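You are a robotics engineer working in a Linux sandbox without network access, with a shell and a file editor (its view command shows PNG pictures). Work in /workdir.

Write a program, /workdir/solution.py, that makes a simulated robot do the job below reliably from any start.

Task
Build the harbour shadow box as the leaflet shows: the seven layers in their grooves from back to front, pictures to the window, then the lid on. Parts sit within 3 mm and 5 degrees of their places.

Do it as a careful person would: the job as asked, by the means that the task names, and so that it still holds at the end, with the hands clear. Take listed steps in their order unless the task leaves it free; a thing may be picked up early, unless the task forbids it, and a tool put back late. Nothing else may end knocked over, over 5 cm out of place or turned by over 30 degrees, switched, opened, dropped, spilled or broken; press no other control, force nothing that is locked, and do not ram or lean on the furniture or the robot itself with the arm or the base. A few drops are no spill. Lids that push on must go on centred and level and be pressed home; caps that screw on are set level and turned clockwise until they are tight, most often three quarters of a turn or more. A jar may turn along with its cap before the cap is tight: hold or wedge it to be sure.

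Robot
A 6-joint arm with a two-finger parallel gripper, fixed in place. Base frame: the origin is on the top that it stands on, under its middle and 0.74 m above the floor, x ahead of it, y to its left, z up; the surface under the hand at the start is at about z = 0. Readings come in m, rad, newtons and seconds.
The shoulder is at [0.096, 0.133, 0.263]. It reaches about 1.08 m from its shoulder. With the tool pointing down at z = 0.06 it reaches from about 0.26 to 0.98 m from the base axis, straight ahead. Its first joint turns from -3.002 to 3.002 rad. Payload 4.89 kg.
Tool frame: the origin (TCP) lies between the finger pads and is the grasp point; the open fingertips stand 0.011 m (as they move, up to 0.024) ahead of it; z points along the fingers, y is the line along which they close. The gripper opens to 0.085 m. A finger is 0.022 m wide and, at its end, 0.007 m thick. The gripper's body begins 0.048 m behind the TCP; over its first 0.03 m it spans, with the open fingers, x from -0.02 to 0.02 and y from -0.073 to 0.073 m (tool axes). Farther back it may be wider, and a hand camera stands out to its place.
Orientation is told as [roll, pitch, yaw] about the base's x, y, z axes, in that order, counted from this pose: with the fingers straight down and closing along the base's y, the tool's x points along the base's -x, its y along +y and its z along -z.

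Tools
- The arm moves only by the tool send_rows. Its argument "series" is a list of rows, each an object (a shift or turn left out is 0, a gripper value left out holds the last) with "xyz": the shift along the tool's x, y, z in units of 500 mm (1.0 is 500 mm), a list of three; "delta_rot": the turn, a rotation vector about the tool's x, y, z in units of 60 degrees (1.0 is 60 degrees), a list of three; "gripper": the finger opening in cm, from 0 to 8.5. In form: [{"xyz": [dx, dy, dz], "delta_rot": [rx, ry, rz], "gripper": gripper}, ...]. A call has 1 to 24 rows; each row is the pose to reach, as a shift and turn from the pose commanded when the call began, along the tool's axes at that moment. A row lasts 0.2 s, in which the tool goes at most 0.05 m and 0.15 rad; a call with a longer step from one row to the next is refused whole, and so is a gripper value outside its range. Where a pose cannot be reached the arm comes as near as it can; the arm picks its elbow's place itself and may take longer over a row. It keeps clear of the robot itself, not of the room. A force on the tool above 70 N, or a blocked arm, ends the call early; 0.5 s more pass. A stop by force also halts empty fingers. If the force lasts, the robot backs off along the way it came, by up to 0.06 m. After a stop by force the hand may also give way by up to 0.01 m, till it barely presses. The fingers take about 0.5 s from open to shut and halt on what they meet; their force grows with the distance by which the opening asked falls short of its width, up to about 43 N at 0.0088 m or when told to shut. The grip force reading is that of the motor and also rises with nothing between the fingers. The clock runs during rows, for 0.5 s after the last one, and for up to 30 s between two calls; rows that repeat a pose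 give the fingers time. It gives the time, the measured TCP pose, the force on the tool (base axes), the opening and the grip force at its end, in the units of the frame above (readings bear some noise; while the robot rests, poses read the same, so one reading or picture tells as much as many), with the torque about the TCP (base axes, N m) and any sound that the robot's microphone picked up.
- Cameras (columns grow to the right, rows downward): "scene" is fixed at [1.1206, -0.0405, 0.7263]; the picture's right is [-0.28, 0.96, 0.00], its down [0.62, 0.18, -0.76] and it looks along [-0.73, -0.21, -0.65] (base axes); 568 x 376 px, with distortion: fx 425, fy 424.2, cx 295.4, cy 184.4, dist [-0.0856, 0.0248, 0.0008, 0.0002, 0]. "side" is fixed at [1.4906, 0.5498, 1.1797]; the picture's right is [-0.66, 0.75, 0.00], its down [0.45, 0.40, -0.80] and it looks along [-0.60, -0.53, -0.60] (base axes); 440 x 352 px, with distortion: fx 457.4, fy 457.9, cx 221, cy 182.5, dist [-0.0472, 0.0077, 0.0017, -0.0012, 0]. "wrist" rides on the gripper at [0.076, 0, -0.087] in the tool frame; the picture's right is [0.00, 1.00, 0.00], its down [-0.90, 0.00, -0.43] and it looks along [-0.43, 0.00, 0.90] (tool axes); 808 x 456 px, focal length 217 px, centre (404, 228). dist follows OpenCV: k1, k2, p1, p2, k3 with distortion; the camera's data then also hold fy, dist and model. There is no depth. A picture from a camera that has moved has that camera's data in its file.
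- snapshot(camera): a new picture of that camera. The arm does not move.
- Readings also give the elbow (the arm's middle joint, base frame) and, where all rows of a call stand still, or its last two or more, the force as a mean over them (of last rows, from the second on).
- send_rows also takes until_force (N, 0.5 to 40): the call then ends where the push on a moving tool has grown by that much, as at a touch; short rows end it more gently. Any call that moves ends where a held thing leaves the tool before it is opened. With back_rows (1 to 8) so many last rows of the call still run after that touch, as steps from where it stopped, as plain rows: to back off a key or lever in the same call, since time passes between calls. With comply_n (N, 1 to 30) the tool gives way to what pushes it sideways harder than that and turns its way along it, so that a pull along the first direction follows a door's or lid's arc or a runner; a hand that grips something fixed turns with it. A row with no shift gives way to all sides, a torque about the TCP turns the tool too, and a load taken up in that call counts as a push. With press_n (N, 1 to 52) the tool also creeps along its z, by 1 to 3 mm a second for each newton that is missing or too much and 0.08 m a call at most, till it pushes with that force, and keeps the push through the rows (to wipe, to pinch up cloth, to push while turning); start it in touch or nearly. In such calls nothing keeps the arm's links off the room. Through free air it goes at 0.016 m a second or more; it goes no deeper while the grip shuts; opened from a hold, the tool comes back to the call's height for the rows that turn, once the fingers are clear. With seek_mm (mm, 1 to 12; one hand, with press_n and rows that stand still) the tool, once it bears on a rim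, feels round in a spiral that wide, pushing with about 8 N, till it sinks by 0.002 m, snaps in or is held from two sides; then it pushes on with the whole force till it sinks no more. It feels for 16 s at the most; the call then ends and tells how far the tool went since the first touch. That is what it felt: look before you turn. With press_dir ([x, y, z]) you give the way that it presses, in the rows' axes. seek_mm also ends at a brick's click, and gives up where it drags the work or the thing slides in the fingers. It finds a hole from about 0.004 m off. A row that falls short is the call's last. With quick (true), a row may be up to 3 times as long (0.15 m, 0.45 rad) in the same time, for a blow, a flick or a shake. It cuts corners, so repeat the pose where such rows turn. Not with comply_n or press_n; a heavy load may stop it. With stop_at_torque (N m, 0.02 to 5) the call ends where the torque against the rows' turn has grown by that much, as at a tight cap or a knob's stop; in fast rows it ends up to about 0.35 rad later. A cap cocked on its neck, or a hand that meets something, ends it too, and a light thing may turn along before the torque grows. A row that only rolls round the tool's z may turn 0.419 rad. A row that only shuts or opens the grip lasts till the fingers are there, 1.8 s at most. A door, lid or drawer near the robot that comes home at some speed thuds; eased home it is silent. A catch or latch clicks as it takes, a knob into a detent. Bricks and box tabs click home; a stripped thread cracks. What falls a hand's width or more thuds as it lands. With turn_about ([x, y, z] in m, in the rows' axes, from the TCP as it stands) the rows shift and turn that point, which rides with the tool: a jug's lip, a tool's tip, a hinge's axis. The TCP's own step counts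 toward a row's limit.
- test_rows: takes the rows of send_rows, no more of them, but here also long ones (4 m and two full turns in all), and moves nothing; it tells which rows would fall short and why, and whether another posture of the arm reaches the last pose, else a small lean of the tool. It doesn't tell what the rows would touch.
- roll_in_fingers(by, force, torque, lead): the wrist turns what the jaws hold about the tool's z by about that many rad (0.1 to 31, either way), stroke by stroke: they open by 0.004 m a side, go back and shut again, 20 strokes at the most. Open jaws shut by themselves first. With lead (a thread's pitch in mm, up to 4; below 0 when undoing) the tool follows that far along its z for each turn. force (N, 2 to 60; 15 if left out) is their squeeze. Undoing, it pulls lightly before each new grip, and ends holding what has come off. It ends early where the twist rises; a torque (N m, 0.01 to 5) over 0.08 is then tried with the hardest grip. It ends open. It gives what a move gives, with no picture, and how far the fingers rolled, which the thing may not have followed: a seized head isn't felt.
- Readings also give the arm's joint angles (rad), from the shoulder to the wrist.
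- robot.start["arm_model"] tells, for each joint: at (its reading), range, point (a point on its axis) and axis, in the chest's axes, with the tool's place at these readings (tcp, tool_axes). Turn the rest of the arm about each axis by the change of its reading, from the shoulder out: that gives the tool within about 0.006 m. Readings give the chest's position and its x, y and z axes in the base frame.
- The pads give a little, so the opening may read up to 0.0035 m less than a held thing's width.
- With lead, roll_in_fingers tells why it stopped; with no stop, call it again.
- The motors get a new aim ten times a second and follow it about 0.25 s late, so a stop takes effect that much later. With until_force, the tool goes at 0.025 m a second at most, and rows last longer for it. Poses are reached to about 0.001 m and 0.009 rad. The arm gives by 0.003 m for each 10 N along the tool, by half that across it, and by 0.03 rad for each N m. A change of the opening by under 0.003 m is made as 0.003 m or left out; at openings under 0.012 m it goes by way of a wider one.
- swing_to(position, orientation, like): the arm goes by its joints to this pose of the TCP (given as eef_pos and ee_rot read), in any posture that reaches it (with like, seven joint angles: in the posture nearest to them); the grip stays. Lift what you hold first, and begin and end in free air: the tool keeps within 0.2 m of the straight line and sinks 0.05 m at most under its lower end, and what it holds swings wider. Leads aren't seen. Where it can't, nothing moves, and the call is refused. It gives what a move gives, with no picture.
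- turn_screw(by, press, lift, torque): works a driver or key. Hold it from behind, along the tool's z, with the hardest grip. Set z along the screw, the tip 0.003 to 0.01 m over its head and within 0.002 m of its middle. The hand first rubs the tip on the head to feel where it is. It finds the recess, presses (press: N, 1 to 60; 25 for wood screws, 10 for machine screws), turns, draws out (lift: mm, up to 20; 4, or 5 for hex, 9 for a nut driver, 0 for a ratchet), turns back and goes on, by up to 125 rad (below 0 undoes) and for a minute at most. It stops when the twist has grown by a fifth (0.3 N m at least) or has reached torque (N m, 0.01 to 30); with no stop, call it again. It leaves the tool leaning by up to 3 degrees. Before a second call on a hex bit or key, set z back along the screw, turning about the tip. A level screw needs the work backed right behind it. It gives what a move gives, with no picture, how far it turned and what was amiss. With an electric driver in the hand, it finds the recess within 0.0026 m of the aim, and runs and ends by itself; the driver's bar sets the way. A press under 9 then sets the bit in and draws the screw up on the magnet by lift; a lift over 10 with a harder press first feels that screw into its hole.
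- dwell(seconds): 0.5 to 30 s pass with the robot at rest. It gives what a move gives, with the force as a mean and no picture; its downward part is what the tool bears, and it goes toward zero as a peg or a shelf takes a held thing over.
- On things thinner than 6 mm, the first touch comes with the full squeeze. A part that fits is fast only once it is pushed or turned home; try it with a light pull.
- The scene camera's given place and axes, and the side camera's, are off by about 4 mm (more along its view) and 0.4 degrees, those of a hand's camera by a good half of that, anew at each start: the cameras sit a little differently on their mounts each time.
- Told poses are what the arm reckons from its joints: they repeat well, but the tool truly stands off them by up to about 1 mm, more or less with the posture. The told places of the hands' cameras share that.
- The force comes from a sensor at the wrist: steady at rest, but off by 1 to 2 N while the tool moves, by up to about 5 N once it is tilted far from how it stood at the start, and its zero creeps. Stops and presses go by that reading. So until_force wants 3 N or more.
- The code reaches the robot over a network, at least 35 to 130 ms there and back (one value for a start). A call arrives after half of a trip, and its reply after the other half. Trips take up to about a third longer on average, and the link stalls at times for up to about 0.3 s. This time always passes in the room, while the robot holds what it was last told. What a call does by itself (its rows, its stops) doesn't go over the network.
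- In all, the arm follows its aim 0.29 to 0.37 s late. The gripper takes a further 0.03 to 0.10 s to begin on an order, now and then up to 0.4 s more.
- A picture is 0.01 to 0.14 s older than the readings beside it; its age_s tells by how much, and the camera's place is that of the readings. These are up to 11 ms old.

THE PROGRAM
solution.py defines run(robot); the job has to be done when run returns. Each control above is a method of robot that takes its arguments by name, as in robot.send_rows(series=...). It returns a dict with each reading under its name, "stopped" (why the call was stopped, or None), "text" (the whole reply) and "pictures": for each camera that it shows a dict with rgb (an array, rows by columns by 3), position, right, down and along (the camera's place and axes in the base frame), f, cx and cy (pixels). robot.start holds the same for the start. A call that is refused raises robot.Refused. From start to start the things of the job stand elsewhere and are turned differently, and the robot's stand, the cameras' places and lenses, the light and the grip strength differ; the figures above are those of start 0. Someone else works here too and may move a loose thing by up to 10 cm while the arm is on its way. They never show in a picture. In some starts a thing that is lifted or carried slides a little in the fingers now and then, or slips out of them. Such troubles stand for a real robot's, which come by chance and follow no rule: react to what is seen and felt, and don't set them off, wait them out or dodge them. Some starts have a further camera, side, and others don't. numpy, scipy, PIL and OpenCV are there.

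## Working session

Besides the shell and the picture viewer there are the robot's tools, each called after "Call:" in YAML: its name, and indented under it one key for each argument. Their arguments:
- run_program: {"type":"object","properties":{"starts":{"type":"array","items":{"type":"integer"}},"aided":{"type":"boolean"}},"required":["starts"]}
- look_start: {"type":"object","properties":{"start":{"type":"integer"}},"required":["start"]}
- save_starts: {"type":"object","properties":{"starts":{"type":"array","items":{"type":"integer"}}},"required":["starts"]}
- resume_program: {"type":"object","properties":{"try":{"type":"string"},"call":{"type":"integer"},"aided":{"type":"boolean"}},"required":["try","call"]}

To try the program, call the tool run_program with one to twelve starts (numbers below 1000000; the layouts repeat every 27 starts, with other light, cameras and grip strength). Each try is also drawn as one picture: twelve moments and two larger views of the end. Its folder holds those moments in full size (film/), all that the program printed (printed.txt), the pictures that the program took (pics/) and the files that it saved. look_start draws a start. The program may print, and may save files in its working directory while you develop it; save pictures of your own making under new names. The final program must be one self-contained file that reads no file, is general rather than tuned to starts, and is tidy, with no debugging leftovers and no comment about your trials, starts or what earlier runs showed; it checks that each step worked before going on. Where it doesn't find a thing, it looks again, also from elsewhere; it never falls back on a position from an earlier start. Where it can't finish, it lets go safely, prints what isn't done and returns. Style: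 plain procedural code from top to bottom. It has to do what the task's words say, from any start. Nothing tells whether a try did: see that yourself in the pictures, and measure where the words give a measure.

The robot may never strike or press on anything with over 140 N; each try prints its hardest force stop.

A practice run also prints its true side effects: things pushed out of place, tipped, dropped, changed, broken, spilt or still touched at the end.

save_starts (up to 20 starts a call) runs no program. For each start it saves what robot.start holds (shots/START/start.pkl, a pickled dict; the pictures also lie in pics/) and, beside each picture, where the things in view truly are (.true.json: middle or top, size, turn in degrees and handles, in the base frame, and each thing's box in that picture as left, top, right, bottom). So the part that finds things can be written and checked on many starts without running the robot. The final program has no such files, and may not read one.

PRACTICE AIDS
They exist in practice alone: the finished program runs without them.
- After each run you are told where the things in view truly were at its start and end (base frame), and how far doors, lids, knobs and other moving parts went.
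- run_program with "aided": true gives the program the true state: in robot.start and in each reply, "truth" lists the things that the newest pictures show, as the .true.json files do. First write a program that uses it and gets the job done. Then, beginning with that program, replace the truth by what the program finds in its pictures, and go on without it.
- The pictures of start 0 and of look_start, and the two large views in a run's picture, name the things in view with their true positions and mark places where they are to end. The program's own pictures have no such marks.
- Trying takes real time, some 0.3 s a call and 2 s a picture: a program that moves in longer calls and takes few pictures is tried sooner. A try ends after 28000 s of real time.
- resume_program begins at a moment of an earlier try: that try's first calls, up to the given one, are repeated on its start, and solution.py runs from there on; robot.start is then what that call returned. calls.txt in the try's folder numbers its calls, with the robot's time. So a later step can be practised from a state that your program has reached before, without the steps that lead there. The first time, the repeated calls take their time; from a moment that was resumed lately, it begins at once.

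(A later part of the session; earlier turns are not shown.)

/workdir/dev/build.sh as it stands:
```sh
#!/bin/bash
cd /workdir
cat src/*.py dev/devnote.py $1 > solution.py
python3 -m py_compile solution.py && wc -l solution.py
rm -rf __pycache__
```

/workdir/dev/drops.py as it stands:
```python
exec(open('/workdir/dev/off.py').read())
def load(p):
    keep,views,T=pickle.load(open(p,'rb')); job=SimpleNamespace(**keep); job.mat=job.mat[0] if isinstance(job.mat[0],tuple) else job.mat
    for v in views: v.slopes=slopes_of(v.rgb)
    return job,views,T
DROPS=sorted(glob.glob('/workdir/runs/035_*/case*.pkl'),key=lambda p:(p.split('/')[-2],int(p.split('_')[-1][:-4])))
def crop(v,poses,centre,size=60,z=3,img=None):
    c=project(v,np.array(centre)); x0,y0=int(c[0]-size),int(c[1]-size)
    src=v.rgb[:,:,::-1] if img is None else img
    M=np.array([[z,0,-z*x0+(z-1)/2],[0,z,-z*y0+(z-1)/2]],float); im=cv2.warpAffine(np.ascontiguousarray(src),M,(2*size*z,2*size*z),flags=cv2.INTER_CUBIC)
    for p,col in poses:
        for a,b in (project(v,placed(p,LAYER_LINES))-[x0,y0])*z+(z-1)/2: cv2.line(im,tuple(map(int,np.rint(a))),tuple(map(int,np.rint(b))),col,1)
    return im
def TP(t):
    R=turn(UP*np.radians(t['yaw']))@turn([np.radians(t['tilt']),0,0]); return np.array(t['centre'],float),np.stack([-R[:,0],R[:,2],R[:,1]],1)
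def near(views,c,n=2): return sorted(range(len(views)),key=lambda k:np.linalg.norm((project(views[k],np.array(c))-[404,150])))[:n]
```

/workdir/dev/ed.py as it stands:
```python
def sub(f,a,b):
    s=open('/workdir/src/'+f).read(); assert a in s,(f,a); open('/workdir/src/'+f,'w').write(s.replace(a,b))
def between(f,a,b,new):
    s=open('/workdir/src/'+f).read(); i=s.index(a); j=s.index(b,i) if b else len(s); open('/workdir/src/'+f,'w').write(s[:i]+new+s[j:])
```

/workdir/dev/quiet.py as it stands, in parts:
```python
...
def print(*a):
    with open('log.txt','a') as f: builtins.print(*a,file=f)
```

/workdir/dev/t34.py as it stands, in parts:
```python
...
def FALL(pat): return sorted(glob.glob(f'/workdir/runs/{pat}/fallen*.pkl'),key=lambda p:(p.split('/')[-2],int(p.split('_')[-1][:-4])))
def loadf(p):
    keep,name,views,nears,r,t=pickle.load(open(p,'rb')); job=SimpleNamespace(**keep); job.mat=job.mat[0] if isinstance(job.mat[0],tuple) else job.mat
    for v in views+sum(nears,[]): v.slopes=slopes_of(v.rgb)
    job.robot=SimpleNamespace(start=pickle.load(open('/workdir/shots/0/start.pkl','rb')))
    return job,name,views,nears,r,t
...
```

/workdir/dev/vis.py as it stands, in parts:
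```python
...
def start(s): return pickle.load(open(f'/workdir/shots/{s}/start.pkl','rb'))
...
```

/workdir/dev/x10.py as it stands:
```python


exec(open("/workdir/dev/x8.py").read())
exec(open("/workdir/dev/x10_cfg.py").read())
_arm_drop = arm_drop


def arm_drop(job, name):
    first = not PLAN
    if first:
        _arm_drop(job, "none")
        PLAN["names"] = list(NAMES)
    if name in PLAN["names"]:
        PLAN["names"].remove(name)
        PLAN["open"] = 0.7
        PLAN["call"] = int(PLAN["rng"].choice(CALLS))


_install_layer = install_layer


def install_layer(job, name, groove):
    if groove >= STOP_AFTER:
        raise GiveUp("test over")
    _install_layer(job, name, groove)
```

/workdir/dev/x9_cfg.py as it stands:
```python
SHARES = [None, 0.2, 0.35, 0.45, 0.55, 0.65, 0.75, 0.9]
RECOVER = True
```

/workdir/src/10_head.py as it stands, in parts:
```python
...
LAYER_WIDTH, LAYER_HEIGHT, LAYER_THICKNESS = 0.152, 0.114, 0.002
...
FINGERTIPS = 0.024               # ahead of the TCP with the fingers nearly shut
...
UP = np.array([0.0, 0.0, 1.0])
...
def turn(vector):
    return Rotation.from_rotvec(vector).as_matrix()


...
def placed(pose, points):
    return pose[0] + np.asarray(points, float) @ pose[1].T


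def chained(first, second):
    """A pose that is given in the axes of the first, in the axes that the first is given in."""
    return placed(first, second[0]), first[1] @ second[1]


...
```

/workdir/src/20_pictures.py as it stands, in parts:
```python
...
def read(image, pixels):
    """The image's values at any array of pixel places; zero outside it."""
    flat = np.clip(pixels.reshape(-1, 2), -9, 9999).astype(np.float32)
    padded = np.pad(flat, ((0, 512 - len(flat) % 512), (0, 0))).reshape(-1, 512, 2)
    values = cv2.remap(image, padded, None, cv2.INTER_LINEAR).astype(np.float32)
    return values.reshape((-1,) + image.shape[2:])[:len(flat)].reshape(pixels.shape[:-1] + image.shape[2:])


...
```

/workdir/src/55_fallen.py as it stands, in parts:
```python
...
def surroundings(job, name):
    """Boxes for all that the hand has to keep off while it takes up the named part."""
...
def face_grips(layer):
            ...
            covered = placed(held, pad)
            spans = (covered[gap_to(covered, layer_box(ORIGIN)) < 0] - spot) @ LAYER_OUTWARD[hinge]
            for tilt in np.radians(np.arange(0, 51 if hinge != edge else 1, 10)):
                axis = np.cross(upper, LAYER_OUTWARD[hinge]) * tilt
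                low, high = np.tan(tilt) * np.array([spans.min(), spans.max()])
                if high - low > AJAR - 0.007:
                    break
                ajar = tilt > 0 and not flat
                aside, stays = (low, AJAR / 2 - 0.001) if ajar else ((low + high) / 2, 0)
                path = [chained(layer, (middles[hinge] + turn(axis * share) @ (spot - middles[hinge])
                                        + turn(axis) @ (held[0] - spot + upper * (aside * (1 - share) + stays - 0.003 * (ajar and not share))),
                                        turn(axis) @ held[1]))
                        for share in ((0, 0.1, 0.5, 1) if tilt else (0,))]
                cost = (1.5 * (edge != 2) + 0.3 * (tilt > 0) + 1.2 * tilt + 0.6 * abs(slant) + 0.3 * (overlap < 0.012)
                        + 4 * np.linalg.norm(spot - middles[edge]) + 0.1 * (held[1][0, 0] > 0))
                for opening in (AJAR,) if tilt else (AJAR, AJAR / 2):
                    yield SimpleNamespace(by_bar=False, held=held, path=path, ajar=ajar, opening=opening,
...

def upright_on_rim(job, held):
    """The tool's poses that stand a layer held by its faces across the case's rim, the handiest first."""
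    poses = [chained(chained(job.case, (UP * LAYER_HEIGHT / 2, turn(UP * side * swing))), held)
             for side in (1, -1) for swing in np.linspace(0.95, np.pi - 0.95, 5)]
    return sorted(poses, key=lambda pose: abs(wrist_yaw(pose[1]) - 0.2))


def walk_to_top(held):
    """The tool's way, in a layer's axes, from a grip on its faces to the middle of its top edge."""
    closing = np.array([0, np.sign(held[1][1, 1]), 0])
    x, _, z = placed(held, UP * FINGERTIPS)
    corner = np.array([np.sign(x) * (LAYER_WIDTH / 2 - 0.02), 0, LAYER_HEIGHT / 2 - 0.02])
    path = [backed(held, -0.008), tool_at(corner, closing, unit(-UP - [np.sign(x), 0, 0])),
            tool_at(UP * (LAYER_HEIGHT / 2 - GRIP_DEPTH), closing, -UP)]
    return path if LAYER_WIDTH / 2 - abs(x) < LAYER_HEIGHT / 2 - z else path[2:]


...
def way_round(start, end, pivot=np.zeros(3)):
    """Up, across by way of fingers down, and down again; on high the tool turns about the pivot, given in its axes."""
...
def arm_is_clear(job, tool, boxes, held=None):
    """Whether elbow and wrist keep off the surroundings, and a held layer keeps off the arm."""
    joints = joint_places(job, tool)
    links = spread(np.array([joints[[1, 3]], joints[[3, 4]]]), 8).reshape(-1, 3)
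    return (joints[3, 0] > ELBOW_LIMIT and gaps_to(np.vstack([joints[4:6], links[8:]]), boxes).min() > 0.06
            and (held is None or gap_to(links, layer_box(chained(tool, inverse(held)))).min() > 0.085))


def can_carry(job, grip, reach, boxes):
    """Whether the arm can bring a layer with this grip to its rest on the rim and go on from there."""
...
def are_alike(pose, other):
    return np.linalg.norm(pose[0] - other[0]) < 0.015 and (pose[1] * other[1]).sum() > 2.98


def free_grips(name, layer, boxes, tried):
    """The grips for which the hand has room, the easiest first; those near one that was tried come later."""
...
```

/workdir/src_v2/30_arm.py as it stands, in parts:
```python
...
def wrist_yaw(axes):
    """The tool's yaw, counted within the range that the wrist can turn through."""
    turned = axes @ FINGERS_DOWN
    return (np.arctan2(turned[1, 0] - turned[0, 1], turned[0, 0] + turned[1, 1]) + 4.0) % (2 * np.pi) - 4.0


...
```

```bash
cd /workdir; grep -A30 'TRUE found' runs/041_start59/log.txt | cut -c1-190; cat > dev/t47.py <<'E'
exec(open('/workdir/dev/t34.py').read().split("if __name__")[0])
for s in sys.argv[1:]:
    job,name,views,nears,r,t=loadf(FALL(s)[0])
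    layer=r; boxes=surroundings(job,name)
    ruled=[]
    for k,grip in enumerate(free_grips(name,layer,boxes,[])):
        if any(are_alike(grip.path[0],o) for o in ruled): continue
        ruled.append(grip.path[0])
        reach = way_round(job.aim, grip.start) + grip.path[:1]
        ok=all(arm_is_clear(job, tool, boxes) for tool in reach[:3:-1])
        rests=[]
        for grip.rest in upright_on_rim(job, grip.held):
            if ok and can_carry(job,grip,reach,boxes): rests.append(round(wrist_yaw(grip.rest[1]),1))
        print(k,round(grip.cost,2),np.round(placed(grip.held,UP*FINGERTIPS)*1000),grip.path[0][1][:,2],round(wrist_yaw(grip.path[0][1]),2),np.round(np.array(grip.room)*1000,1),ok,rests,flush=True)
        if len(ruled)>25: break
E
python3 dev/t47.py 041_start59
```

```text
[129|79|38]    TRUE found sun [ 0.205 -0.367  0.032] -180.0 164 [0.014 0.05 ] off [ 0.134  -0.2458  0.8233] n,u [0.9998 1.    ]
[129|80|38] TEST 10 would fall short: row 5 (row 5: joint 6 at its end (1 is at the shoulder); short by 0.001 m and 0.052 rad; another posture of the 
[129|83|38] TEST 10 would fall short: row 6, 7, 8, 9, 10 (row 6: joint 6 at its end (1 is at the shoulder); short by 0.017 m and 0.192 rad; no clear p
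[129|84|38] TEST 10 would fall short: row 6, 7, 8, 9, 10 (row 6: the arm would meet the robot's body; short by 0.017 m and 0.262 rad; no clear posture
[129|86|38] TEST 23 would fall short: row 17, 18, 20, 21 (row 17: joint 6 at its end (1 is at the shoulder); short by 0.004 m and 0.07 rad; another po
[129|87|38] TEST 23 would fall short: row 17, 18, 19, 20, 21, 22 (row 17: the arm would meet the robot's body; short by 0.041 m and 0.349 rad; another
[129|88|38] TEST 23 would fall short: row 19 (row 19: joint 6 at its end (1 is at the shoulder); short by 0.001 m and 0.122 rad; another posture of th
[129|89|38] TEST 23 would fall short: row 19, 20 (row 19: joint 6 at its end (1 is at the shoulder); short by 0.0 m and 0.244 rad; another posture of 
[129|90|38] TEST 10 would fall short: row 6, 7, 8, 9, 10 (row 6: joint 6 at its end (1 is at the shoulder); short by 0.03 m and 0.314 rad; no clear po
[129|92|38] TEST 23 would fall short: row 17, 18, 20, 21 (row 17: joint 6 at its end (1 is at the shoulder); short by 0.004 m and 0.07 rad; another po
[129|93|38] TEST 23 would fall short: row 17, 18, 19, 20, 21, 22 (row 17: the arm would meet the robot's body; short by 0.041 m and 0.349 rad; another
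[129|94|38] TEST 23 would fall short: row 19 (row 19: joint 6 at its end (1 is at the shoulder); short by 0.001 m and 0.122 rad; another posture of th
[129|95|38] TEST 23 would fall short: row 19, 20 (row 19: joint 6 at its end (1 is at the shoulder); short by 0.0 m and 0.244 rad; another posture of 
[129|97|38] TEST 23 would fall short: row 13 (row 13: joint 6 at its end (1 is at the shoulder); short by 0.009 m and 0.122 rad; another posture of th
[129|98|38] TEST 23 would fall short: row 13, 20 (row 13: joint 6 at its end (1 is at the shoulder); short by 0.009 m and 0.122 rad; another posture o
[129|99|38] TEST 23 would fall short: row 13, 14, 15, 16, 17, 18, 20, 21, 22 (row 13: joint 6 at its end (1 is at the shoulder); short by 0.009 m and 
[129|100|38] TEST 23 would fall short: row 13 (row 13: joint 6 at its end (1 is at the shoulder); short by 0.009 m and 0.122 rad; another posture of th
[129|101|38] TEST 23 would fall short: row 13 (row 13: joint 6 at its end (1 is at the shoulder); short by 0.009 m and 0.122 rad; another posture of th
[129|102|38] TEST 10 would fall short: row 6, 7, 8, 9, 10 (row 6: the arm would meet the robot's body; short by 0.012 m and 0.122 rad; no clear posture
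[129|103|38] TEST 10 would fall short: row 6, 7, 8, 9, 10 (row 6: joint 6 at its end (1 is at the shoulder); short by 0.02 m and 0.209 rad; no clear po
0 2.93 [-62.   0.  21.] [ 0.66  0.21 -0.72] -1.67 [ 7.2 14.4] False []
1 2.93 [-62.   0.  21.] [ 0.66  0.21 -0.72] 1.47 [ 7.2 14.4] False []
2 2.98 [62.  0. 17.] [-0.73 -0.08 -0.68] 1.82 [ 9.4 13.1] True [np.float64(0.9), np.float64(1.3), np.float64(-1.6), np.float64(2.2), np.float64(-1.9), np.float64(-2.2)]
3 3.0 [-62.   0.  27.] [ 0.75 -0.08 -0.65] 1.32 [ 2.6 12.4] False []
4 3.0 [-62.   0.  21.] [ 0.78  0.18 -0.6 ] -1.7 [5.7 7.3] False []
5 3.0 [-62.   0.  21.] [ 0.78  0.18 -0.6 ] 1.44 [5.7 7.3] False []
6 3.01 [62.  0. 10.] [-0.63  0.21 -0.75] -1.47 [ 2.  15.3] True [np.float64(0.9), np.float64(1.3), np.float64(1.6), np.float64(-2.2)]
8 3.04 [62.  0. 10.] [-0.75  0.18 -0.63] -1.44 [2. 8.] True [np.float64(0.9), np.float64(1.3), np.float64(1.6), np.float64(-2.2)]
13 3.1 [-62.   0.  27.] [ 0.75 -0.08 -0.65] -1.82 [ 2.6 12.4] False []
22 3.24 [-62.   0.  17.] [ 0.85 -0.12 -0.52] 1.26 [5.9 2.4] False []
29 3.29 [-64.   0.  14.] [ 0.68 -0.33 -0.66] 1.2 [6.6 7.7] False []
34 3.34 [-62.   0.  17.] [ 0.85 -0.12 -0.52] -1.88 [5.9 2.4] False []
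36 3.35 [-64.   0.  14.] [ 0.76 -0.36 -0.54] 1.12 [6.6 3.2] False []
37 3.36 [62.  0. 31.] [-0.63  0.21 -0.75] 1.67 [2.9 6.7] True [np.float64(0.9), np.float64(-1.6), np.float64(-1.9), np.float64(-2.2)]
38 3.36 [-66.   0.  21.] [ 0.87  0.14 -0.46] -1.73 [5.7 2.9] False []
39 3.36 [-66.   0.  21.] [ 0.87  0.14 -0.46] 1.41 [5.7 2.9] False []
42 3.39 [-66.   0.  18.] [ 0.64 -0.05 -0.77] 1.38 [ 9.5 19.2] False []
43 3.42 [62.  0. 31.] [-0.75  0.18 -0.63] 1.7 [1.3 3.7] True [np.float64(0.9), np.float64(-1.6), np.float64(-1.9), np.float64(-2.2)]
53 3.49 [66.  0. 18.] [-0.61 -0.05 -0.79] 1.76 [10.1 22.1] True [np.float64(0.9), np.float64(1.3), np.float64(2.2), np.float64(-1.9), np.float64(-2.2)]
54 3.49 [-66.   0.  18.] [ 0.64 -0.05 -0.77] -1.76 [ 9.5 19.2] False []
63 3.9 [-67.   0.  16.] [ 0.57 -0.3  -0.76] 1.28 [8. 6.] False []
64 4.23 [-67.   0.  16.] [ 0.57 -0.3  -0.76] -1.86 [8.  2.3] False []
```

```bash
cd /workdir; python3 - <<'E'
import pickle,numpy as np
np.set_printoptions(precision=3,suppress=True)
s=pickle.load(open('shots/0/start.pkl','rb'))
for k,v in s['arm_model'].items(): print(k,np.array(v))
E
grep -h 'RECOVER grip' runs/03[89]*/log.txt runs/04*/log.txt | cut -c1-200; sed -n 84,92p runs/041_start55/calls.txt | cut -c1-400
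```

```text
at [-0.261  0.088  0.     1.62   1.71   1.57  -0.26 ]
range [[-2.967  2.967]
 [-1.658  1.955]
 [ 0.     0.   ]
 [ 0.035  2.862]
 [-1.152  4.765]
 [-2.967  2.967]
 [-3.054  3.054]]
point [[ 0.06   0.     0.   ]
 [ 0.096  0.133  0.   ]
 [ 0.096  0.133  0.   ]
 [ 0.098 -0.003  0.423]
 [ 0.473 -0.103  0.37 ]
 [ 0.506  0.019  0.37 ]
 [ 0.603 -0.006  0.27 ]]
axis [[ 0.     0.     1.   ]
 [ 0.258  0.966  0.   ]
 [ 0.     0.     0.   ]
 [ 0.258  0.966  0.   ]
 [-0.258 -0.966  0.   ]
 [-0.966  0.258 -0.001]
 [ 0.001  0.    -1.   ]]
slides [False False False False False False False]
tcp [ 0.603 -0.006  0.128]
tool_axes [[-1.     0.001 -0.001]
 [ 0.001  1.     0.   ]
 [ 0.001  0.    -1.   ]]
[186|140|50] RECOVER grip 1706 32 1 0.314 [32.6905 22.3013] [-0.007   0.      0.0449] [-0.5    0.    -0.866] [ 0.0625 -0.2807 -0.9578] -0.428 0.95
[375|236|82] RECOVER grip 82 0 bar 1.0 [10.8543 17.    ] [ 0.0705 -0.006  -0.014 ] [ 0. -1.  0.] [ 0.0136  0.0046 -0.9999] -1.571 0.99
[480|277|97] RECOVER grip 2096 0 1 0.1 [ 7.8771 21.0012] [0.    0.    0.043] [ 0.  0. -1.] [-0.5495 -0.8355  0.0063] -0.579 0.95
[238|156|66] RECOVER grip 62 0 bar 1.525 [ 0.2504 19.6547] [ 0.0705 -0.001  -0.008 ] [ 0. -1.  0.] [ 0.0004  0.017  -0.9999] 1.384 -2.151
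[335|197|83] RECOVER grip 63 0 bar 1.551 [-0.1886 19.2891] [ 0.0705 -0.001   0.0173] [ 0. -1.  0.] [ 0.0011  0.019  -0.9998] 1.384 -2.151
[435|239|100] RECOVER grip 62 1 bar 1.559 [-0.3196 16.8313] [-0.023  -0.001   0.0495] [ 0. -1.  0.] [ 0.0023  0.0146 -0.9999] -3.328 -0.58
[538|282|117] RECOVER grip 62 1 bar 1.624 [-0.7556 11.3598] [ 0.0096 -0.001   0.0495] [ 0. -1.  0.] [ 0.0002  0.0186 -0.9998] -3.33 -0.58
[629|321|132] RECOVER grip 62 1 bar 1.878 [-0.3504  7.6441] [0.0461 0.0005 0.0495] [ 0.1392 -0.9903  0.    ] [ 0.1375 -0.0092 -0.9905] -3.331 -0.58
[739|366|149] RECOVER grip 2516 0 1 0.1 [18.6569 21.0599] [0.    0.    0.043] [ 0.  0. -1.] [-0.5977 -0.8017  0.0024] -0.64 0.95
[948|475|184] RECOVER grip 276 0 bar 1.0 [ 8.3499 17.    ] [-0.0705 -0.006   0.03  ] [ 0. -1.  0.] [-0.0071  0.0046 -1.    ] -1.572 0.991
[1047|516|199] RECOVER grip 2153 0 1 0.1 [ 8.7481 21.0843] [0.    0.    0.043] [ 0.  0. -1.] [-0.5501 -0.8351  0.0007] -0.581 0.95
[248|163|64] RECOVER grip 179 0 bar 1.0 [ 4.3242 17.    ] [ 0.0705 -0.006   0.008 ] [ 0. -1.  0.] [ 0.2784  0.7768 -0.5649] 1.189 -2.152
[355|205|79] RECOVER grip 2161 0 1 0.1 [ 8.017  20.9681] [0.    0.    0.043] [ 0.  0. -1.] [-0.5522 -0.8337  0.0085] -0.584 0.949
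[542|294|108] RECOVER grip 5 0 bar 1.472 [ 1.3808 11.7443] [0.0705 0.001  0.03  ] [0. 1. 0.] [ 0.0032  0.0111 -0.9999] 1.587 0.989
[640|334|123] RECOVER grip 2027 0 1 0.0 [ 8.3463 21.0401] [0.    0.    0.043] [ 0.  0. -1.] [-0.5435 -0.8394  0.0037] -0.57 0.949
[191|120|50] RECOVER grip 57 0 bar 1.056 [11.0631 14.8188] [0.0705 0.0045 0.0308] [0.     0.9903 0.1392] [-0.0035  0.1622 -0.9867] -1.583 -2.149
[300|164|67] RECOVER grip 1813 0 1 0.0 [ 8.1945 21.0476] [0.    0.    0.043] [ 0.  0. -1.] [-0.5427 -0.8399  0.0032] -0.57 0.951
[445|231|90] RECOVER grip 427 8 bar 1.0 [18.3601 17.    ] [0.053  0.006  0.0495] [0. 1. 0.] [-0.0118  0.1615 -0.9868] -0.009 -0.579
[544|270|105] RECOVER grip 1983 0 1 0.0 [ 8.0745 21.1526] [0.    0.    0.043] [ 0.  0. -1.] [-0.5481 -0.8364 -0.0039] -0.578 0.951
[141|86|40] RECOVER grip 630 0 1 0.177 [ 9.4919 10.8696] [-0.0274  0.      0.043 ] [ 0.  0. -1.] [-0.0849 -0.1629 -0.983 ] -0.457 0.95
[341|192|75] RECOVER grip 500 0 bar 1.0 [12.3122 13.3463] [-0.0705  0.006  -0.006 ] [0. 1. 0.] [-0.0144  0.1545 -0.9879] -1.571 -2.151
[438|229|90] RECOVER grip 498 1 bar 1.0 [19.797 17.   ] [-0.053   0.006   0.0495] [0. 1. 0.] [-0.0191  0.1668 -0.9858] -0.002 -0.58
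[538|268|105] RECOVER grip 2004 0 1 0.0 [ 8.4182 21.1538] [0.    0.    0.043] [ 0.  0. -1.] [-0.5419 -0.8404 -0.0039] -0.577 0.95
[124|80|38] RECOVER grip 823 0 1 0.219 [ 7.4189 21.0434] [-0.0547  0.      0.043 ] [ 0.  0. -1.] [-0.5288 -0.8487  0.0035] -0.551 0.949
[267|160|63] RECOVER grip 1962 9 1 0.157 [11.689  19.3288] [0.0036 0.     0.0435] [ 0.2588  0.     -0.9659] [ 0.3769 -0.9179 -0.1245] 0.391 0.949
[505|287|104] RECOVER grip 137 0 bar 1.012 [ 3.8067 17.    ] [-0.0705  0.006   0.03  ] [0. 1. 0.] [-0.0285 -0.0384 -0.9989] -1.593 -2.151
[608|327|119] RECOVER grip 2185 0 1 0.0 [ 8.7233 20.9792] [0.    0.    0.043] [ 0.  0. -1.] [-0.548  -0.8364  0.0078] -0.581 0.949
[128|84|40] RECOVER grip 718 0 1 0.164 [11.0368 15.1565] [0.041 0.    0.043] [ 0.  0. -1.] [-0.0144 -0.1315 -0.9912] -0.178 0.948
[352|210|81] RECOVER grip 1089 0 1 0.66 [1.6889 9.4558] [-0.0067  0.      0.0449] [ 0.5    0.    -0.866] [0.8475 0.5308 0.0027] -1.014 0.948
[499|297|104] RECOVER grip 507 28 1 0.699 [15.2873 11.8552] [0.0448 0.     0.0471] [-0.7071  0.     -0.7071] [-0.5997 -0.7014 -0.3852] -1.136 0.948
[199|130|55] RECOVER grip 18 0 bar 1.493 [ 1.1645 11.6209] [0.0705 0.001  0.0173] [0. 1. 0.] [ 0.0015  0.0031 -1.    ] -1.706 -2.15
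[311|179|74] RECOVER grip 1783 0 1 0.0 [ 7.7567 21.0407] [0.    0.    0.043] [ 0.  0. -1.] [-0.5411 -0.841   0.0036] -0.572 0.951
[451|247|97] RECOVER grip 48 1 bar 1.533 [ 0.1148 13.7517] [-0.0212 -0.001   0.0495] [ 0. -1.  0.] [-0.0072 -0.0086 -0.9999] 0.156 -0.579
[538|284|112] RECOVER grip 54 1 bar 1.536 [ 0.0675 22.    ] [-0.053  -0.001   0.0495] [ 0. -1.  0.] [-0.004  -0.0068 -1.    ] 0.161 -0.579
[622|321|127] RECOVER grip 56 2 bar 1.601 [-0.0847 12.2267] [-0.0705  0.0005  0.0141] [ 0.     -0.9903 -0.1392] [ 0.02   -0.1452 -0.9892] -1.401 -2.15
[721|362|142] RECOVER grip 1919 0 1 0.1 [ 8.928 21.   ] [0.    0.    0.043] [ 0.  0. -1.] [-0.5407 -0.8412  0.0064] -0.569 0.951
[873|431|165] RECOVER grip 138 0 bar 1.0 [ 6.2749 17.    ] [ 0.0705 -0.006  -0.003 ] [ 0. -1.  0.] [ 0.015   0.0238 -0.9996] -1.569 0.992
[973|472|180] RECOVER grip 2194 0 1 0.1 [ 9.2936 21.0144] [0.    0.    0.043] [ 0.  0. -1.] [-0.5469 -0.8372  0.0054] -0.577 0.951
[123|80|38] RECOVER grip 365 70 4 2.509 [ 4.2745 11.6517] [ 0.0639  0.     -0.048 ] [-0.866  0.    -0.5  ] [-0.8636 -0.2437 -0.4414] -0.303 0.95
[203|140|60] RECOVER grip 18 0 bar 1.537 [ 0.1391 11.9054] [0.0705 0.001  0.0173] [0. 1. 0.] [ 0.0004  0.0049 -1.    ] -1.703 -2.154
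[305|185|77] RECOVER grip 1878 0 1 0.0 [ 7.8314 21.0278] [0.    0.    0.043] [ 0.  0. -1.] [-0.55   -0.8352  0.0045] -0.584 0.947
[511|299|115] RECOVER grip 3143 0 1 0.0 [52.0518 26.833 ] [0.    0.    0.043] [ 0.  0. -1.] [-0.5341  0.0059 -0.8454] 0.266 0.947
[645|365|138] RECOVER grip 244 1 bar 1.0 [ 4.0878 17.    ] [0.053  0.006  0.0495] [0. 1. 0.] [ 0.1383  0.0005 -0.9904] -0.075 -0.583
[734|404|153] RECOVER grip 2071 0 1 0.0 [ 8.2739 21.0959] [0.    0.    0.043] [ 0.  0. -1.] [-0.5492 -0.8357 -0.0001] -0.578 0.947
[132|86|38] RECOVER grip 1 2 4 3.679 [1.164  8.0219] [ 0.066   0.     -0.0308] [-1.  0.  0.] [-0.6361  0.0113 -0.7715] -1.565 0.95
[130|81|38] RECOVER grip 1 6 4 2.443 [15.9027 11.3828] [ 0.0639  0.     -0.0275] [-0.866  0.    -0.5  ] [-0.8596 -0.2192 -0.4615] -0.26 0.95
[135|88|38] RECOVER grip 5 10 4 3.622 [2.1379 7.9964] [ 0.066   0.     -0.0308] [-1.  0.  0.] [-0.6386  0.0062 -0.7695] -1.579 0.95
[129|81|38] RECOVER grip 16 70 4 2.697 [7.7833 7.8214] [ 0.0639  0.     -0.0378] [-0.866  0.    -0.5  ] [-0.8671 -0.2303 -0.4417] -0.271 0.95
[123|94|38] RECOVER grip 8 15 4 3.268 [4.2015 2.8679] [0.062  0.     0.0205] [-1.  0.  0.] [-0.7709  0.1523 -0.6185] -1.463 0.949
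84 150.7 s test_rows
85 150.8 s test_rows
86 152.2 s send_rows
```

```bash
cd /workdir; cat dev/x9.py; cat dev/ed.py; cat dev/lg2.sh; sed -n 74,82p runs/041_start55/calls.txt | cut -c1-200
```

```text
import pickle
STATE = "/workdir/runs/038_start51/lid_391.pkl"
exec(open("/workdir/dev/x9_cfg.py").read())
_find_lid, _take_lid = find_lid, take_lid
DROP = {"at": None}


class Passing:
    def __init__(self, robot, send_rows):
        self._inner, self.send_rows = robot, send_rows

    def __getattr__(self, name):
        return getattr(self._inner, name)


def find_lid(job, views, guesses=()):
    r = _find_lid(job, views, guesses)
    t = truth_now(job, "lid")
    note("   TRUE lid lies", t and (t["centre"], t["yaw"], t["tilt"], t["foot_top_z"]), "found", r and r[0])
    pickle.dump(({k: v for k, v in vars(job).items() if k not in ("robot", "reply")}, [SimpleNamespace(**{**vars(v), "slopes": None}) for v in views], r, t), open(f"lid_{CLOCK[1]}.pkl", "wb"))
    return r


def _run(robot):
    job = SimpleNamespace(**pickle.load(open(STATE, "rb"))[0], robot=robot, reply=robot.start)
    job.aim = tool_pose(job)
    job.lid_home = chained(job.mat, (np.array([-0.221, 0.095, 0.012]), np.eye(3)))
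    job.lid = job.lid_home
    try:
        for k, share in enumerate(SHARES):
            note("ROUND", k, share)
            if share is not None:
                job.lid = locate_lid(job)
                if take_lid(job, job.lid):
                    seat, way = way_to_case(job, job.aim, chained(job.aim, inverse(job.held)), job.held)
                    hover = way[-1]
                    home = chained(job.lid_home, job.held)
                    start = at_height((home[0] + way_out(job, job.lid_home, home), home[1]), hover[0][2])
                    spot = start[0] + share * (hover[0] - start[0])
                    before = spot - 0.03 * unit(hover[0] - start[0])
                    move(job, way[0], (before, hover[1]), step=0.03)
                    rows = rows_for(job, [(spot + 0.03 * j * unit(hover[0] - start[0]), hover[1]) for j in range(3)])
                    job.reply = robot.send_rows(series=[dict(r, gripper=0 if j < 1 else 3.2) for j, r in enumerate(rows)])
                    job.aim = tool_pose(job)
                set_grip(job, LID_OPENING)
                t = truth_now(job, "lid")
                note("DROPPED", t and (t["centre"], t["yaw"], t["tilt"], t["foot_top_z"]))
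            if RECOVER:
                install_lid(job)
                t = truth_now(job, "lid")
                note("DONE", t and (t["centre"], t["yaw"], t["tilt"], t["foot_top_z"]))
    except (GiveUp, robot.Refused) as trouble:
        note("GAVE UP", trouble)
        let_go_safely(job)
def sub(f,a,b):
    s=open('/workdir/src/'+f).read(); assert a in s,(f,a); open('/workdir/src/'+f,'w').write(s.replace(a,b))
def between(f,a,b,new):
    s=open('/workdir/src/'+f).read(); i=s.index(a); j=s.index(b,i) if b else len(s); open('/workdir/src/'+f,'w').write(s[:i]+new+s[j:])
#!/bin/bash
# usage: lg2.sh RUNDIRGLOB PATTERN
for r in /workdir/runs/$1; do echo == $(basename $r); python3 - $r/log.txt "$2" <<'PY'
import sys,re
for l in open(sys.argv[1]):
    if 'stopped in row 1: the force' in l or not re.search(sys.argv[2],l): continue
    l=re.sub(r'(\.\d\d\d)\d+',r'\1',l.rstrip()); l=re.sub(r'\s+',' ',l); l=re.sub(r'(\d\.\d)\d\d(?=[ \]])',lambda m:m[0] if m[0][0]=='0' else m[1],l)
    l=re.sub(r'^\[(\d+)\|(\d+)\|(\d+)\]',r'\2|\3',l).replace('[ ','[').replace(' ]',']').replace('0.','.')
    l=re.sub(r'stopped in row (\d+): the held thing left the tool.*',r'SLIP row \1',l)
    print(l.replace('RECOVER ','').replace('stopped in ','')[:260 if "reach" in l else 170])
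PY
done
74 127.0 s send_rows
75 127.1 s snapshot
76 129.1 s send_rows
77 129.2 s snapshot
78 146.2 s snapshot
79 146.3 s snapshot
80 150.0 s test_rows
81 150.2 s test_rows
82 150.3 s test_rows
```

```bash
cd /workdir; python3 - <<'E'
exec(open('dev/ed.py').read())
sub('55_fallen.py',"if ajar else ((low + high) / 2, 0)","if ajar else (max((low + high) / 2, low + 0.01 * tilt), 0)")
between('55_fallen.py','def upright_on_rim','def walk_to_top','''def upright_on_rim(job, held):
    """The tool's poses that stand a layer held by its faces across the case's rim, the handiest first.
    Those that have it leaning are for grips with which the wrist would otherwise come to its stop."""
    poses = []
    for lean in (0, 0.33, -0.33):
        turns = [turn(UP * side * swing) @ turn([lean, 0, 0]) for side in (1, -1) for swing in np.linspace(0.95, np.pi - 0.95, 5)]
        poses += sorted((chained(chained(job.case, (axes[:, 2] * LAYER_HEIGHT / 2, axes)), held) for axes in turns),
                        key=lambda pose: abs(wrist_yaw(pose[1]) - 0.2))
    return poses


''')
E
dev/build.sh dev/x10.py
```

```text
1702 solution.py
```

Call:
run_program:
  starts: [55,57,59,60,63,65,66,67,68,69]
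  aided: true

```text
start 55: the program ran to its end; ended at 246 s after 131 calls; force stops 0; side effects: shadow case tipped; picture: runs/042_start55/film.png
truly, at the start (base frame, m): sun layer middle [0.255, -0.426, 0.066], turned -180.0 degrees; cloud layer middle [0.705, -0.261, 0.066], turned -180.0 degrees; cliff layer middle [0.705, -0.421, 0.066], turned -180.0 degrees; boat layer middle [0.255, -0.301, 0.066], turned -180.0 degrees; whale layer middle [0.705, -0.181, 0.066], turned 180.0 degrees; surf layer middle [0.255, -0.364, 0.066], turned -180.0 degrees; kelp layer middle [0.705, -0.341, 0.066], turned -180.0 degrees; shadow box lid middle [0.255, -0.2, 0.027], turned -180.0 degrees; shadow box case middle [0.48, -0.255, 0.078], turned -180.0 degrees; shadow box project board middle [0.48, -0.295, 0.013], turned -180.0 degrees
truly, at the end (base frame, m): sun layer middle [0.539, -0.291, 0.023], turned -41.0 degrees; cloud layer middle [0.705, -0.261, 0.066], turned -180.0 degrees; cliff layer middle [0.705, -0.421, 0.066], turned -180.0 degrees; boat layer middle [0.255, -0.301, 0.066], turned -180.0 degrees; whale layer middle [0.705, -0.181, 0.066], turned -180.0 degrees; surf layer middle [0.255, -0.361, 0.066], turned -180.0 degrees; kelp layer middle [0.705, -0.342, 0.066], turned -180.0 degrees; shadow box lid middle [0.255, -0.2, 0.027], turned -180.0 degrees; shadow box case middle [0.496, -0.263, 0.069], turned -124.0 degrees; shadow box project board middle [0.48, -0.295, 0.013], turned -180.0 degrees; shadow box leaflet middle [0.461, -0.565, 0.133], turned -180.0 degrees
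Stopped: the case was lost from sight. Not done: sun, cloud, cliff, boat, whale, surf, kelp, lid.

start 57: the program ran to its end; ended at 198 s after 104 calls; force stops 0; side effects: none; picture: runs/042_start57/film.png
truly, at the start (base frame, m): sun layer middle [0.254, -0.426, 0.066], turned -180.0 degrees; cloud layer middle [0.704, -0.261, 0.066], turned -180.0 degrees; cliff layer middle [0.704, -0.421, 0.066], turned -180.0 degrees; boat layer middle [0.254, -0.301, 0.066], turned -180.0 degrees; whale layer middle [0.704, -0.181, 0.066], turned -180.0 degrees; surf layer middle [0.254, -0.364, 0.066], turned -180.0 degrees; kelp layer middle [0.704, -0.341, 0.066], turned -180.0 degrees; shadow box lid middle [0.254, -0.2, 0.027], turned -180.0 degrees; shadow box case middle [0.479, -0.255, 0.078], turned -180.0 degrees; shadow box project board middle [0.479, -0.295, 0.013], turned -180.0 degrees
truly, at the end (base frame, m): sun layer middle [0.48, -0.294, 0.082], turned -180.0 degrees; cloud layer middle [0.704, -0.261, 0.066], turned -180.0 degrees; cliff layer middle [0.704, -0.421, 0.066], turned -180.0 degrees; boat layer middle [0.254, -0.301, 0.066], turned -180.0 degrees; whale layer middle [0.704, -0.181, 0.066], turned -180.0 degrees; surf layer middle [0.254, -0.364, 0.066], turned -180.0 degrees; kelp layer middle [0.704, -0.341, 0.066], turned -180.0 degrees; shadow box lid middle [0.254, -0.2, 0.027], turned -180.0 degrees; shadow box case middle [0.479, -0.255, 0.078], turned -180.0 degrees; shadow box project board middle [0.479, -0.295, 0.013], turned -180.0 degrees; shadow box leaflet middle [0.474, -0.566, 0.133], turned 179.0 degrees
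Stopped: test over. Not done: cloud, cliff, boat, whale, surf, kelp, lid.

start 59: the program ran to its end; ended at 227 s after 129 calls; force stops 0; side effects: none; picture: runs/042_start59/film.png
truly, at the start (base frame, m): sun layer middle [0.204, -0.376, 0.066], turned -180.0 degrees; cloud layer middle [0.654, -0.211, 0.066], turned -180.0 degrees; cliff layer middle [0.654, -0.371, 0.066], turned -180.0 degrees; boat layer middle [0.204, -0.251, 0.066], turned -180.0 degrees; whale layer middle [0.654, -0.131, 0.066], turned -180.0 degrees; surf layer middle [0.204, -0.314, 0.066], turned -180.0 degrees; kelp layer middle [0.654, -0.291, 0.066], turned -180.0 degrees; shadow box lid middle [0.204, -0.15, 0.027], turned -180.0 degrees
truly, at the end (base frame, m): sun layer middle [0.429, -0.244, 0.082], turned -180.0 degrees; cloud layer middle [0.654, -0.211, 0.066], turned -180.0 degrees; cliff layer middle [0.654, -0.371, 0.066], turned -180.0 degrees; boat layer middle [0.204, -0.251, 0.066], turned -180.0 degrees; whale layer middle [0.654, -0.131, 0.066], turned -180.0 degrees; surf layer middle [0.204, -0.314, 0.066], turned -180.0 degrees; kelp layer middle [0.654, -0.291, 0.066], turned -180.0 degrees; shadow box lid middle [0.204, -0.151, 0.027], turned -180.0 degrees; shadow box case middle [0.429, -0.205, 0.078], turned -180.0 degrees; shadow box project board middle [0.429, -0.245, 0.013], turned -180.0 degrees; shadow box leaflet middle [0.424, -0.519, 0.133], turned 178.0 degrees
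Stopped: test over. Not done: cloud, cliff, boat, whale, surf, kelp, lid.

start 60: the program ran to its end; ended at 322 s after 164 calls; force stops 0; side effects: none; picture: runs/042_start60/film.png
truly, at the start (base frame, m): sun layer middle [0.205, -0.376, 0.066], turned -180.0 degrees; cloud layer middle [0.655, -0.211, 0.066], turned -180.0 degrees; cliff layer middle [0.655, -0.371, 0.066], turned -180.0 degrees; boat layer middle [0.205, -0.251, 0.066], turned -180.0 degrees; whale layer middle [0.655, -0.131, 0.066], turned 180.0 degrees; surf layer middle [0.205, -0.314, 0.066], turned -180.0 degrees; kelp layer middle [0.655, -0.291, 0.066], turned -180.0 degrees; shadow box lid middle [0.205, -0.15, 0.027], turned -180.0 degrees; shadow box leaflet middle [0.477, -0.514, 0.133], turned -180.0 degrees; shadow box case middle [0.43, -0.205, 0.078], turned -180.0 degrees; shadow box project board middle [0.43, -0.245, 0.013], turned -180.0 degrees
truly, at the end (base frame, m): sun layer middle [0.431, -0.244, 0.082], turned 180.0 degrees; cloud layer middle [0.655, -0.211, 0.066], turned -180.0 degrees; cliff layer middle [0.655, -0.371, 0.066], turned -180.0 degrees; boat layer middle [0.205, -0.251, 0.066], turned -180.0 degrees; whale layer middle [0.655, -0.131, 0.066], turned -180.0 degrees; surf layer middle [0.205, -0.311, 0.066], turned -180.0 degrees; kelp layer middle [0.655, -0.291, 0.066], turned -180.0 degrees; shadow box lid middle [0.205, -0.15, 0.027], turned -180.0 degrees; shadow box case middle [0.43, -0.205, 0.078], turned -180.0 degrees; shadow box project board middle [0.43, -0.245, 0.013], turned -180.0 degrees; shadow box leaflet middle [0.477, -0.514, 0.133], turned -180.0 degrees
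Stopped: test over. Not done: cloud, cliff, boat, whale, surf, kelp, lid.

start 63: the program ran to its end; ended at 738 s after 382 calls; force stops 0; side effects: none; picture: runs/042_start63/film.png
truly, at the start (base frame, m): sun layer middle [0.255, -0.426, 0.066], turned -180.0 degrees; cloud layer middle [0.705, -0.261, 0.066], turned -180.0 degrees; cliff layer middle [0.705, -0.421, 0.066], turned -180.0 degrees; boat layer middle [0.255, -0.301, 0.066], turned -180.0 degrees; whale layer middle [0.705, -0.181, 0.066], turned 180.0 degrees; surf layer middle [0.255, -0.364, 0.066], turned -180.0 degrees; kelp layer middle [0.705, -0.341, 0.066], turned -180.0 degrees; shadow box lid middle [0.255, -0.2, 0.027], turned -180.0 degrees; shadow box case middle [0.48, -0.255, 0.078], turned -180.0 degrees; shadow box project board middle [0.48, -0.295, 0.013], turned -180.0 degrees; shadow box leaflet middle [0.465, -0.569, 0.133], turned -179.0 degrees
truly, at the end (base frame, m): sun layer middle [0.258, -0.434, 0.026], turned -174.0 degrees; cloud layer middle [0.705, -0.26, 0.066], turned -180.0 degrees; cliff layer middle [0.705, -0.42, 0.066], turned -180.0 degrees; boat layer middle [0.255, -0.3, 0.066], turned -180.0 degrees; whale layer middle [0.705, -0.18, 0.066], turned -180.0 degrees; surf layer middle [0.255, -0.361, 0.066], turned -180.0 degrees; kelp layer middle [0.705, -0.341, 0.066], turned -180.0 degrees; shadow box lid middle [0.255, -0.2, 0.027], turned -180.0 degrees; shadow box leaflet middle [0.464, -0.574, 0.133], turned -177.0 degrees; shadow box case middle [0.481, -0.251, 0.082], turned -180.0 degrees; shadow box project board middle [0.48, -0.295, 0.013], turned -180.0 degrees
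Stopped: a layer would not go into its groove. Not done: sun, cloud, cliff, boat, whale, surf, kelp, lid.

start 65: the program ran to its end; ended at 231 s after 130 calls; force stops 0; side effects: none; picture: runs/042_start65/film.png
truly, at the start (base frame, m): sun layer middle [0.254, -0.376, 0.066], turned -180.0 degrees; cloud layer middle [0.704, -0.211, 0.066], turned -180.0 degrees; cliff layer middle [0.704, -0.371, 0.066], turned -180.0 degrees; boat layer middle [0.254, -0.251, 0.066], turned -180.0 degrees; whale layer middle [0.704, -0.131, 0.066], turned -180.0 degrees; surf layer middle [0.254, -0.314, 0.066], turned -180.0 degrees; kelp layer middle [0.704, -0.291, 0.066], turned -180.0 degrees; shadow box lid middle [0.254, -0.15, 0.027], turned -180.0 degrees; shadow box case middle [0.479, -0.205, 0.078], turned -180.0 degrees; shadow box project board middle [0.479, -0.245, 0.013], turned -180.0 degrees
truly, at the end (base frame, m): sun layer middle [0.479, -0.244, 0.082], turned -180.0 degrees; cloud layer middle [0.704, -0.211, 0.066], turned -180.0 degrees; cliff layer middle [0.705, -0.371, 0.066], turned -180.0 degrees; boat layer middle [0.254, -0.25, 0.066], turned -180.0 degrees; whale layer middle [0.704, -0.131, 0.066], turned -180.0 degrees; surf layer middle [0.254, -0.311, 0.066], turned -180.0 degrees; kelp layer middle [0.704, -0.291, 0.066], turned -180.0 degrees; shadow box lid middle [0.254, -0.15, 0.027], turned -180.0 degrees; shadow box case middle [0.479, -0.205, 0.078], turned -180.0 degrees; shadow box project board middle [0.479, -0.245, 0.013], turned -180.0 degrees; shadow box leaflet middle [0.493, -0.52, 0.133], turned -178.0 degrees
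Stopped: test over. Not done: cloud, cliff, boat, whale, surf, kelp, lid.

start 66: the program ran to its end; ended at 198 s after 127 calls; force stops 0; side effects: none; picture: runs/042_start66/film.png
truly, at the start (base frame, m): sun layer middle [0.205, -0.376, 0.066], turned -180.0 degrees; cloud layer middle [0.655, -0.211, 0.066], turned -180.0 degrees; cliff layer middle [0.655, -0.371, 0.066], turned -180.0 degrees; boat layer middle [0.205, -0.251, 0.066], turned -180.0 degrees; whale layer middle [0.655, -0.131, 0.066], turned 180.0 degrees; surf layer middle [0.205, -0.314, 0.066], turned -180.0 degrees; kelp layer middle [0.655, -0.291, 0.066], turned -180.0 degrees; shadow box lid middle [0.205, -0.15, 0.027], turned -180.0 degrees; shadow box case middle [0.43, -0.205, 0.078], turned -180.0 degrees; shadow box project board middle [0.43, -0.245, 0.013], turned -180.0 degrees
truly, at the end (base frame, m): sun layer middle [0.431, -0.244, 0.082], turned -180.0 degrees; cloud layer middle [0.655, -0.211, 0.066], turned -180.0 degrees; cliff layer middle [0.655, -0.371, 0.066], turned -180.0 degrees; boat layer middle [0.205, -0.251, 0.066], turned -180.0 degrees; whale layer middle [0.655, -0.131, 0.066], turned -180.0 degrees; surf layer middle [0.205, -0.314, 0.066], turned -180.0 degrees; kelp layer middle [0.655, -0.291, 0.066], turned -180.0 degrees; shadow box lid middle [0.205, -0.15, 0.027], turned -180.0 degrees; shadow box case middle [0.43, -0.205, 0.078], turned -180.0 degrees; shadow box project board middle [0.43, -0.245, 0.013], turned -180.0 degrees; shadow box leaflet middle [0.456, -0.519, 0.133], turned -178.0 degrees
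Stopped: test over. Not done: cloud, cliff, boat, whale, surf, kelp, lid.

start 67: the program ran to its end; ended at 206 s after 108 calls; force stops 0; side effects: none; picture: runs/042_start67/film.png
truly, at the start (base frame, m): sun layer middle [0.255, -0.326, 0.066], turned -180.0 degrees; cloud layer middle [0.705, -0.161, 0.066], turned -180.0 degrees; cliff layer middle [0.705, -0.321, 0.066], turned -180.0 degrees; boat layer middle [0.255, -0.201, 0.066], turned -180.0 degrees; whale layer middle [0.705, -0.081, 0.066], turned 180.0 degrees; surf layer middle [0.255, -0.264, 0.066], turned -180.0 degrees; kelp layer middle [0.705, -0.241, 0.066], turned -180.0 degrees; shadow box lid middle [0.255, -0.1, 0.027], turned -180.0 degrees; shadow box case middle [0.48, -0.155, 0.078], turned -180.0 degrees; shadow box project board middle [0.48, -0.195, 0.013], turned -180.0 degrees; shadow box leaflet middle [0.48, -0.46, 0.133], turned 180.0 degrees
truly, at the end (base frame, m): sun layer middle [0.481, -0.194, 0.082], turned -180.0 degrees; cloud layer middle [0.705, -0.161, 0.066], turned -180.0 degrees; cliff layer middle [0.705, -0.321, 0.066], turned -180.0 degrees; boat layer middle [0.255, -0.201, 0.066], turned -180.0 degrees; whale layer middle [0.705, -0.081, 0.066], turned -180.0 degrees; surf layer middle [0.255, -0.261, 0.066], turned -180.0 degrees; kelp layer middle [0.705, -0.241, 0.066], turned -180.0 degrees; shadow box lid middle [0.255, -0.1, 0.027], turned -180.0 degrees; shadow box case middle [0.48, -0.155, 0.078], turned -180.0 degrees; shadow box project board middle [0.48, -0.195, 0.013], turned -180.0 degrees; shadow box leaflet middle [0.48, -0.46, 0.133], turned -180.0 degrees
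Stopped: test over. Not done: cloud, cliff, boat, whale, surf, kelp, lid.

start 68: the program ran to its end; ended at 305 s after 164 calls; force stops 0; side effects: none; picture: runs/042_start68/film.png
truly, at the start (base frame, m): sun layer middle [0.255, -0.427, 0.066], turned -180.0 degrees; cloud layer middle [0.705, -0.262, 0.066], turned -180.0 degrees; cliff layer middle [0.705, -0.422, 0.066], turned -180.0 degrees; boat layer middle [0.255, -0.302, 0.066], turned -180.0 degrees; whale layer middle [0.705, -0.182, 0.066], turned 180.0 degrees; surf layer middle [0.255, -0.365, 0.066], turned -180.0 degrees; kelp layer middle [0.705, -0.342, 0.066], turned -180.0 degrees; shadow box lid middle [0.255, -0.2, 0.027], turned -180.0 degrees; shadow box case middle [0.48, -0.255, 0.078], turned -180.0 degrees; shadow box project board middle [0.48, -0.295, 0.013], turned -180.0 degrees; shadow box leaflet middle [0.475, -0.576, 0.133], turned 180.0 degrees
truly, at the end (base frame, m): sun layer middle [0.48, -0.294, 0.082], turned 180.0 degrees; cloud layer middle [0.705, -0.261, 0.066], turned -180.0 degrees; cliff layer middle [0.705, -0.422, 0.066], turned -180.0 degrees; boat layer middle [0.255, -0.301, 0.066], turned -180.0 degrees; whale layer middle [0.705, -0.182, 0.066], turned -180.0 degrees; surf layer middle [0.255, -0.361, 0.066], turned -180.0 degrees; kelp layer middle [0.705, -0.342, 0.066], turned -180.0 degrees; shadow box lid middle [0.255, -0.2, 0.027], turned -180.0 degrees; shadow box case middle [0.48, -0.255, 0.078], turned -180.0 degrees; shadow box project board middle [0.48, -0.295, 0.013], turned -180.0 degrees; shadow box leaflet middle [0.475, -0.576, 0.133], turned 180.0 degrees
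Stopped: test over. Not done: cloud, cliff, boat, whale, surf, kelp, lid.

start 69: the program ran to its end; ended at 148 s after 106 calls; force stops 0; side effects: none; picture: runs/042_start69/film.png
truly, at the start (base frame, m): sun layer middle [0.255, -0.426, 0.066], turned -180.0 degrees; cloud layer middle [0.705, -0.261, 0.066], turned -180.0 degrees; cliff layer middle [0.705, -0.421, 0.066], turned -180.0 degrees; boat layer middle [0.255, -0.301, 0.066], turned -180.0 degrees; whale layer middle [0.705, -0.181, 0.066], turned 180.0 degrees; surf layer middle [0.255, -0.364, 0.066], turned -180.0 degrees; kelp layer middle [0.705, -0.341, 0.066], turned -180.0 degrees; shadow box lid middle [0.255, -0.2, 0.027], turned -180.0 degrees; shadow box case middle [0.48, -0.255, 0.078], turned -180.0 degrees; shadow box project board middle [0.48, -0.295, 0.013], turned -180.0 degrees; shadow box leaflet middle [0.521, -0.567, 0.133], turned 178.0 degrees
truly, at the end (base frame, m): sun layer middle [0.254, -0.393, 0.07], turned 180.0 degrees; cloud layer middle [0.705, -0.261, 0.066], turned -180.0 degrees; cliff layer middle [0.705, -0.421, 0.066], turned -180.0 degrees; boat layer middle [0.255, -0.301, 0.066], turned -180.0 degrees; whale layer middle [0.705, -0.182, 0.066], turned -180.0 degrees; surf layer middle [0.255, -0.361, 0.066], turned -180.0 degrees; kelp layer middle [0.705, -0.341, 0.066], turned -180.0 degrees; shadow box lid middle [0.255, -0.2, 0.027], turned -180.0 degrees; shadow box leaflet middle [0.521, -0.567, 0.133], turned 178.0 degrees; shadow box case middle [0.48, -0.255, 0.078], turned -180.0 degrees; shadow box project board middle [0.48, -0.295, 0.013], turned -180.0 degrees
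Stopped: the sun layer lies where the hand cannot get at it. Not done: sun, cloud, cliff, boat, whale, surf, kelp, lid.
```

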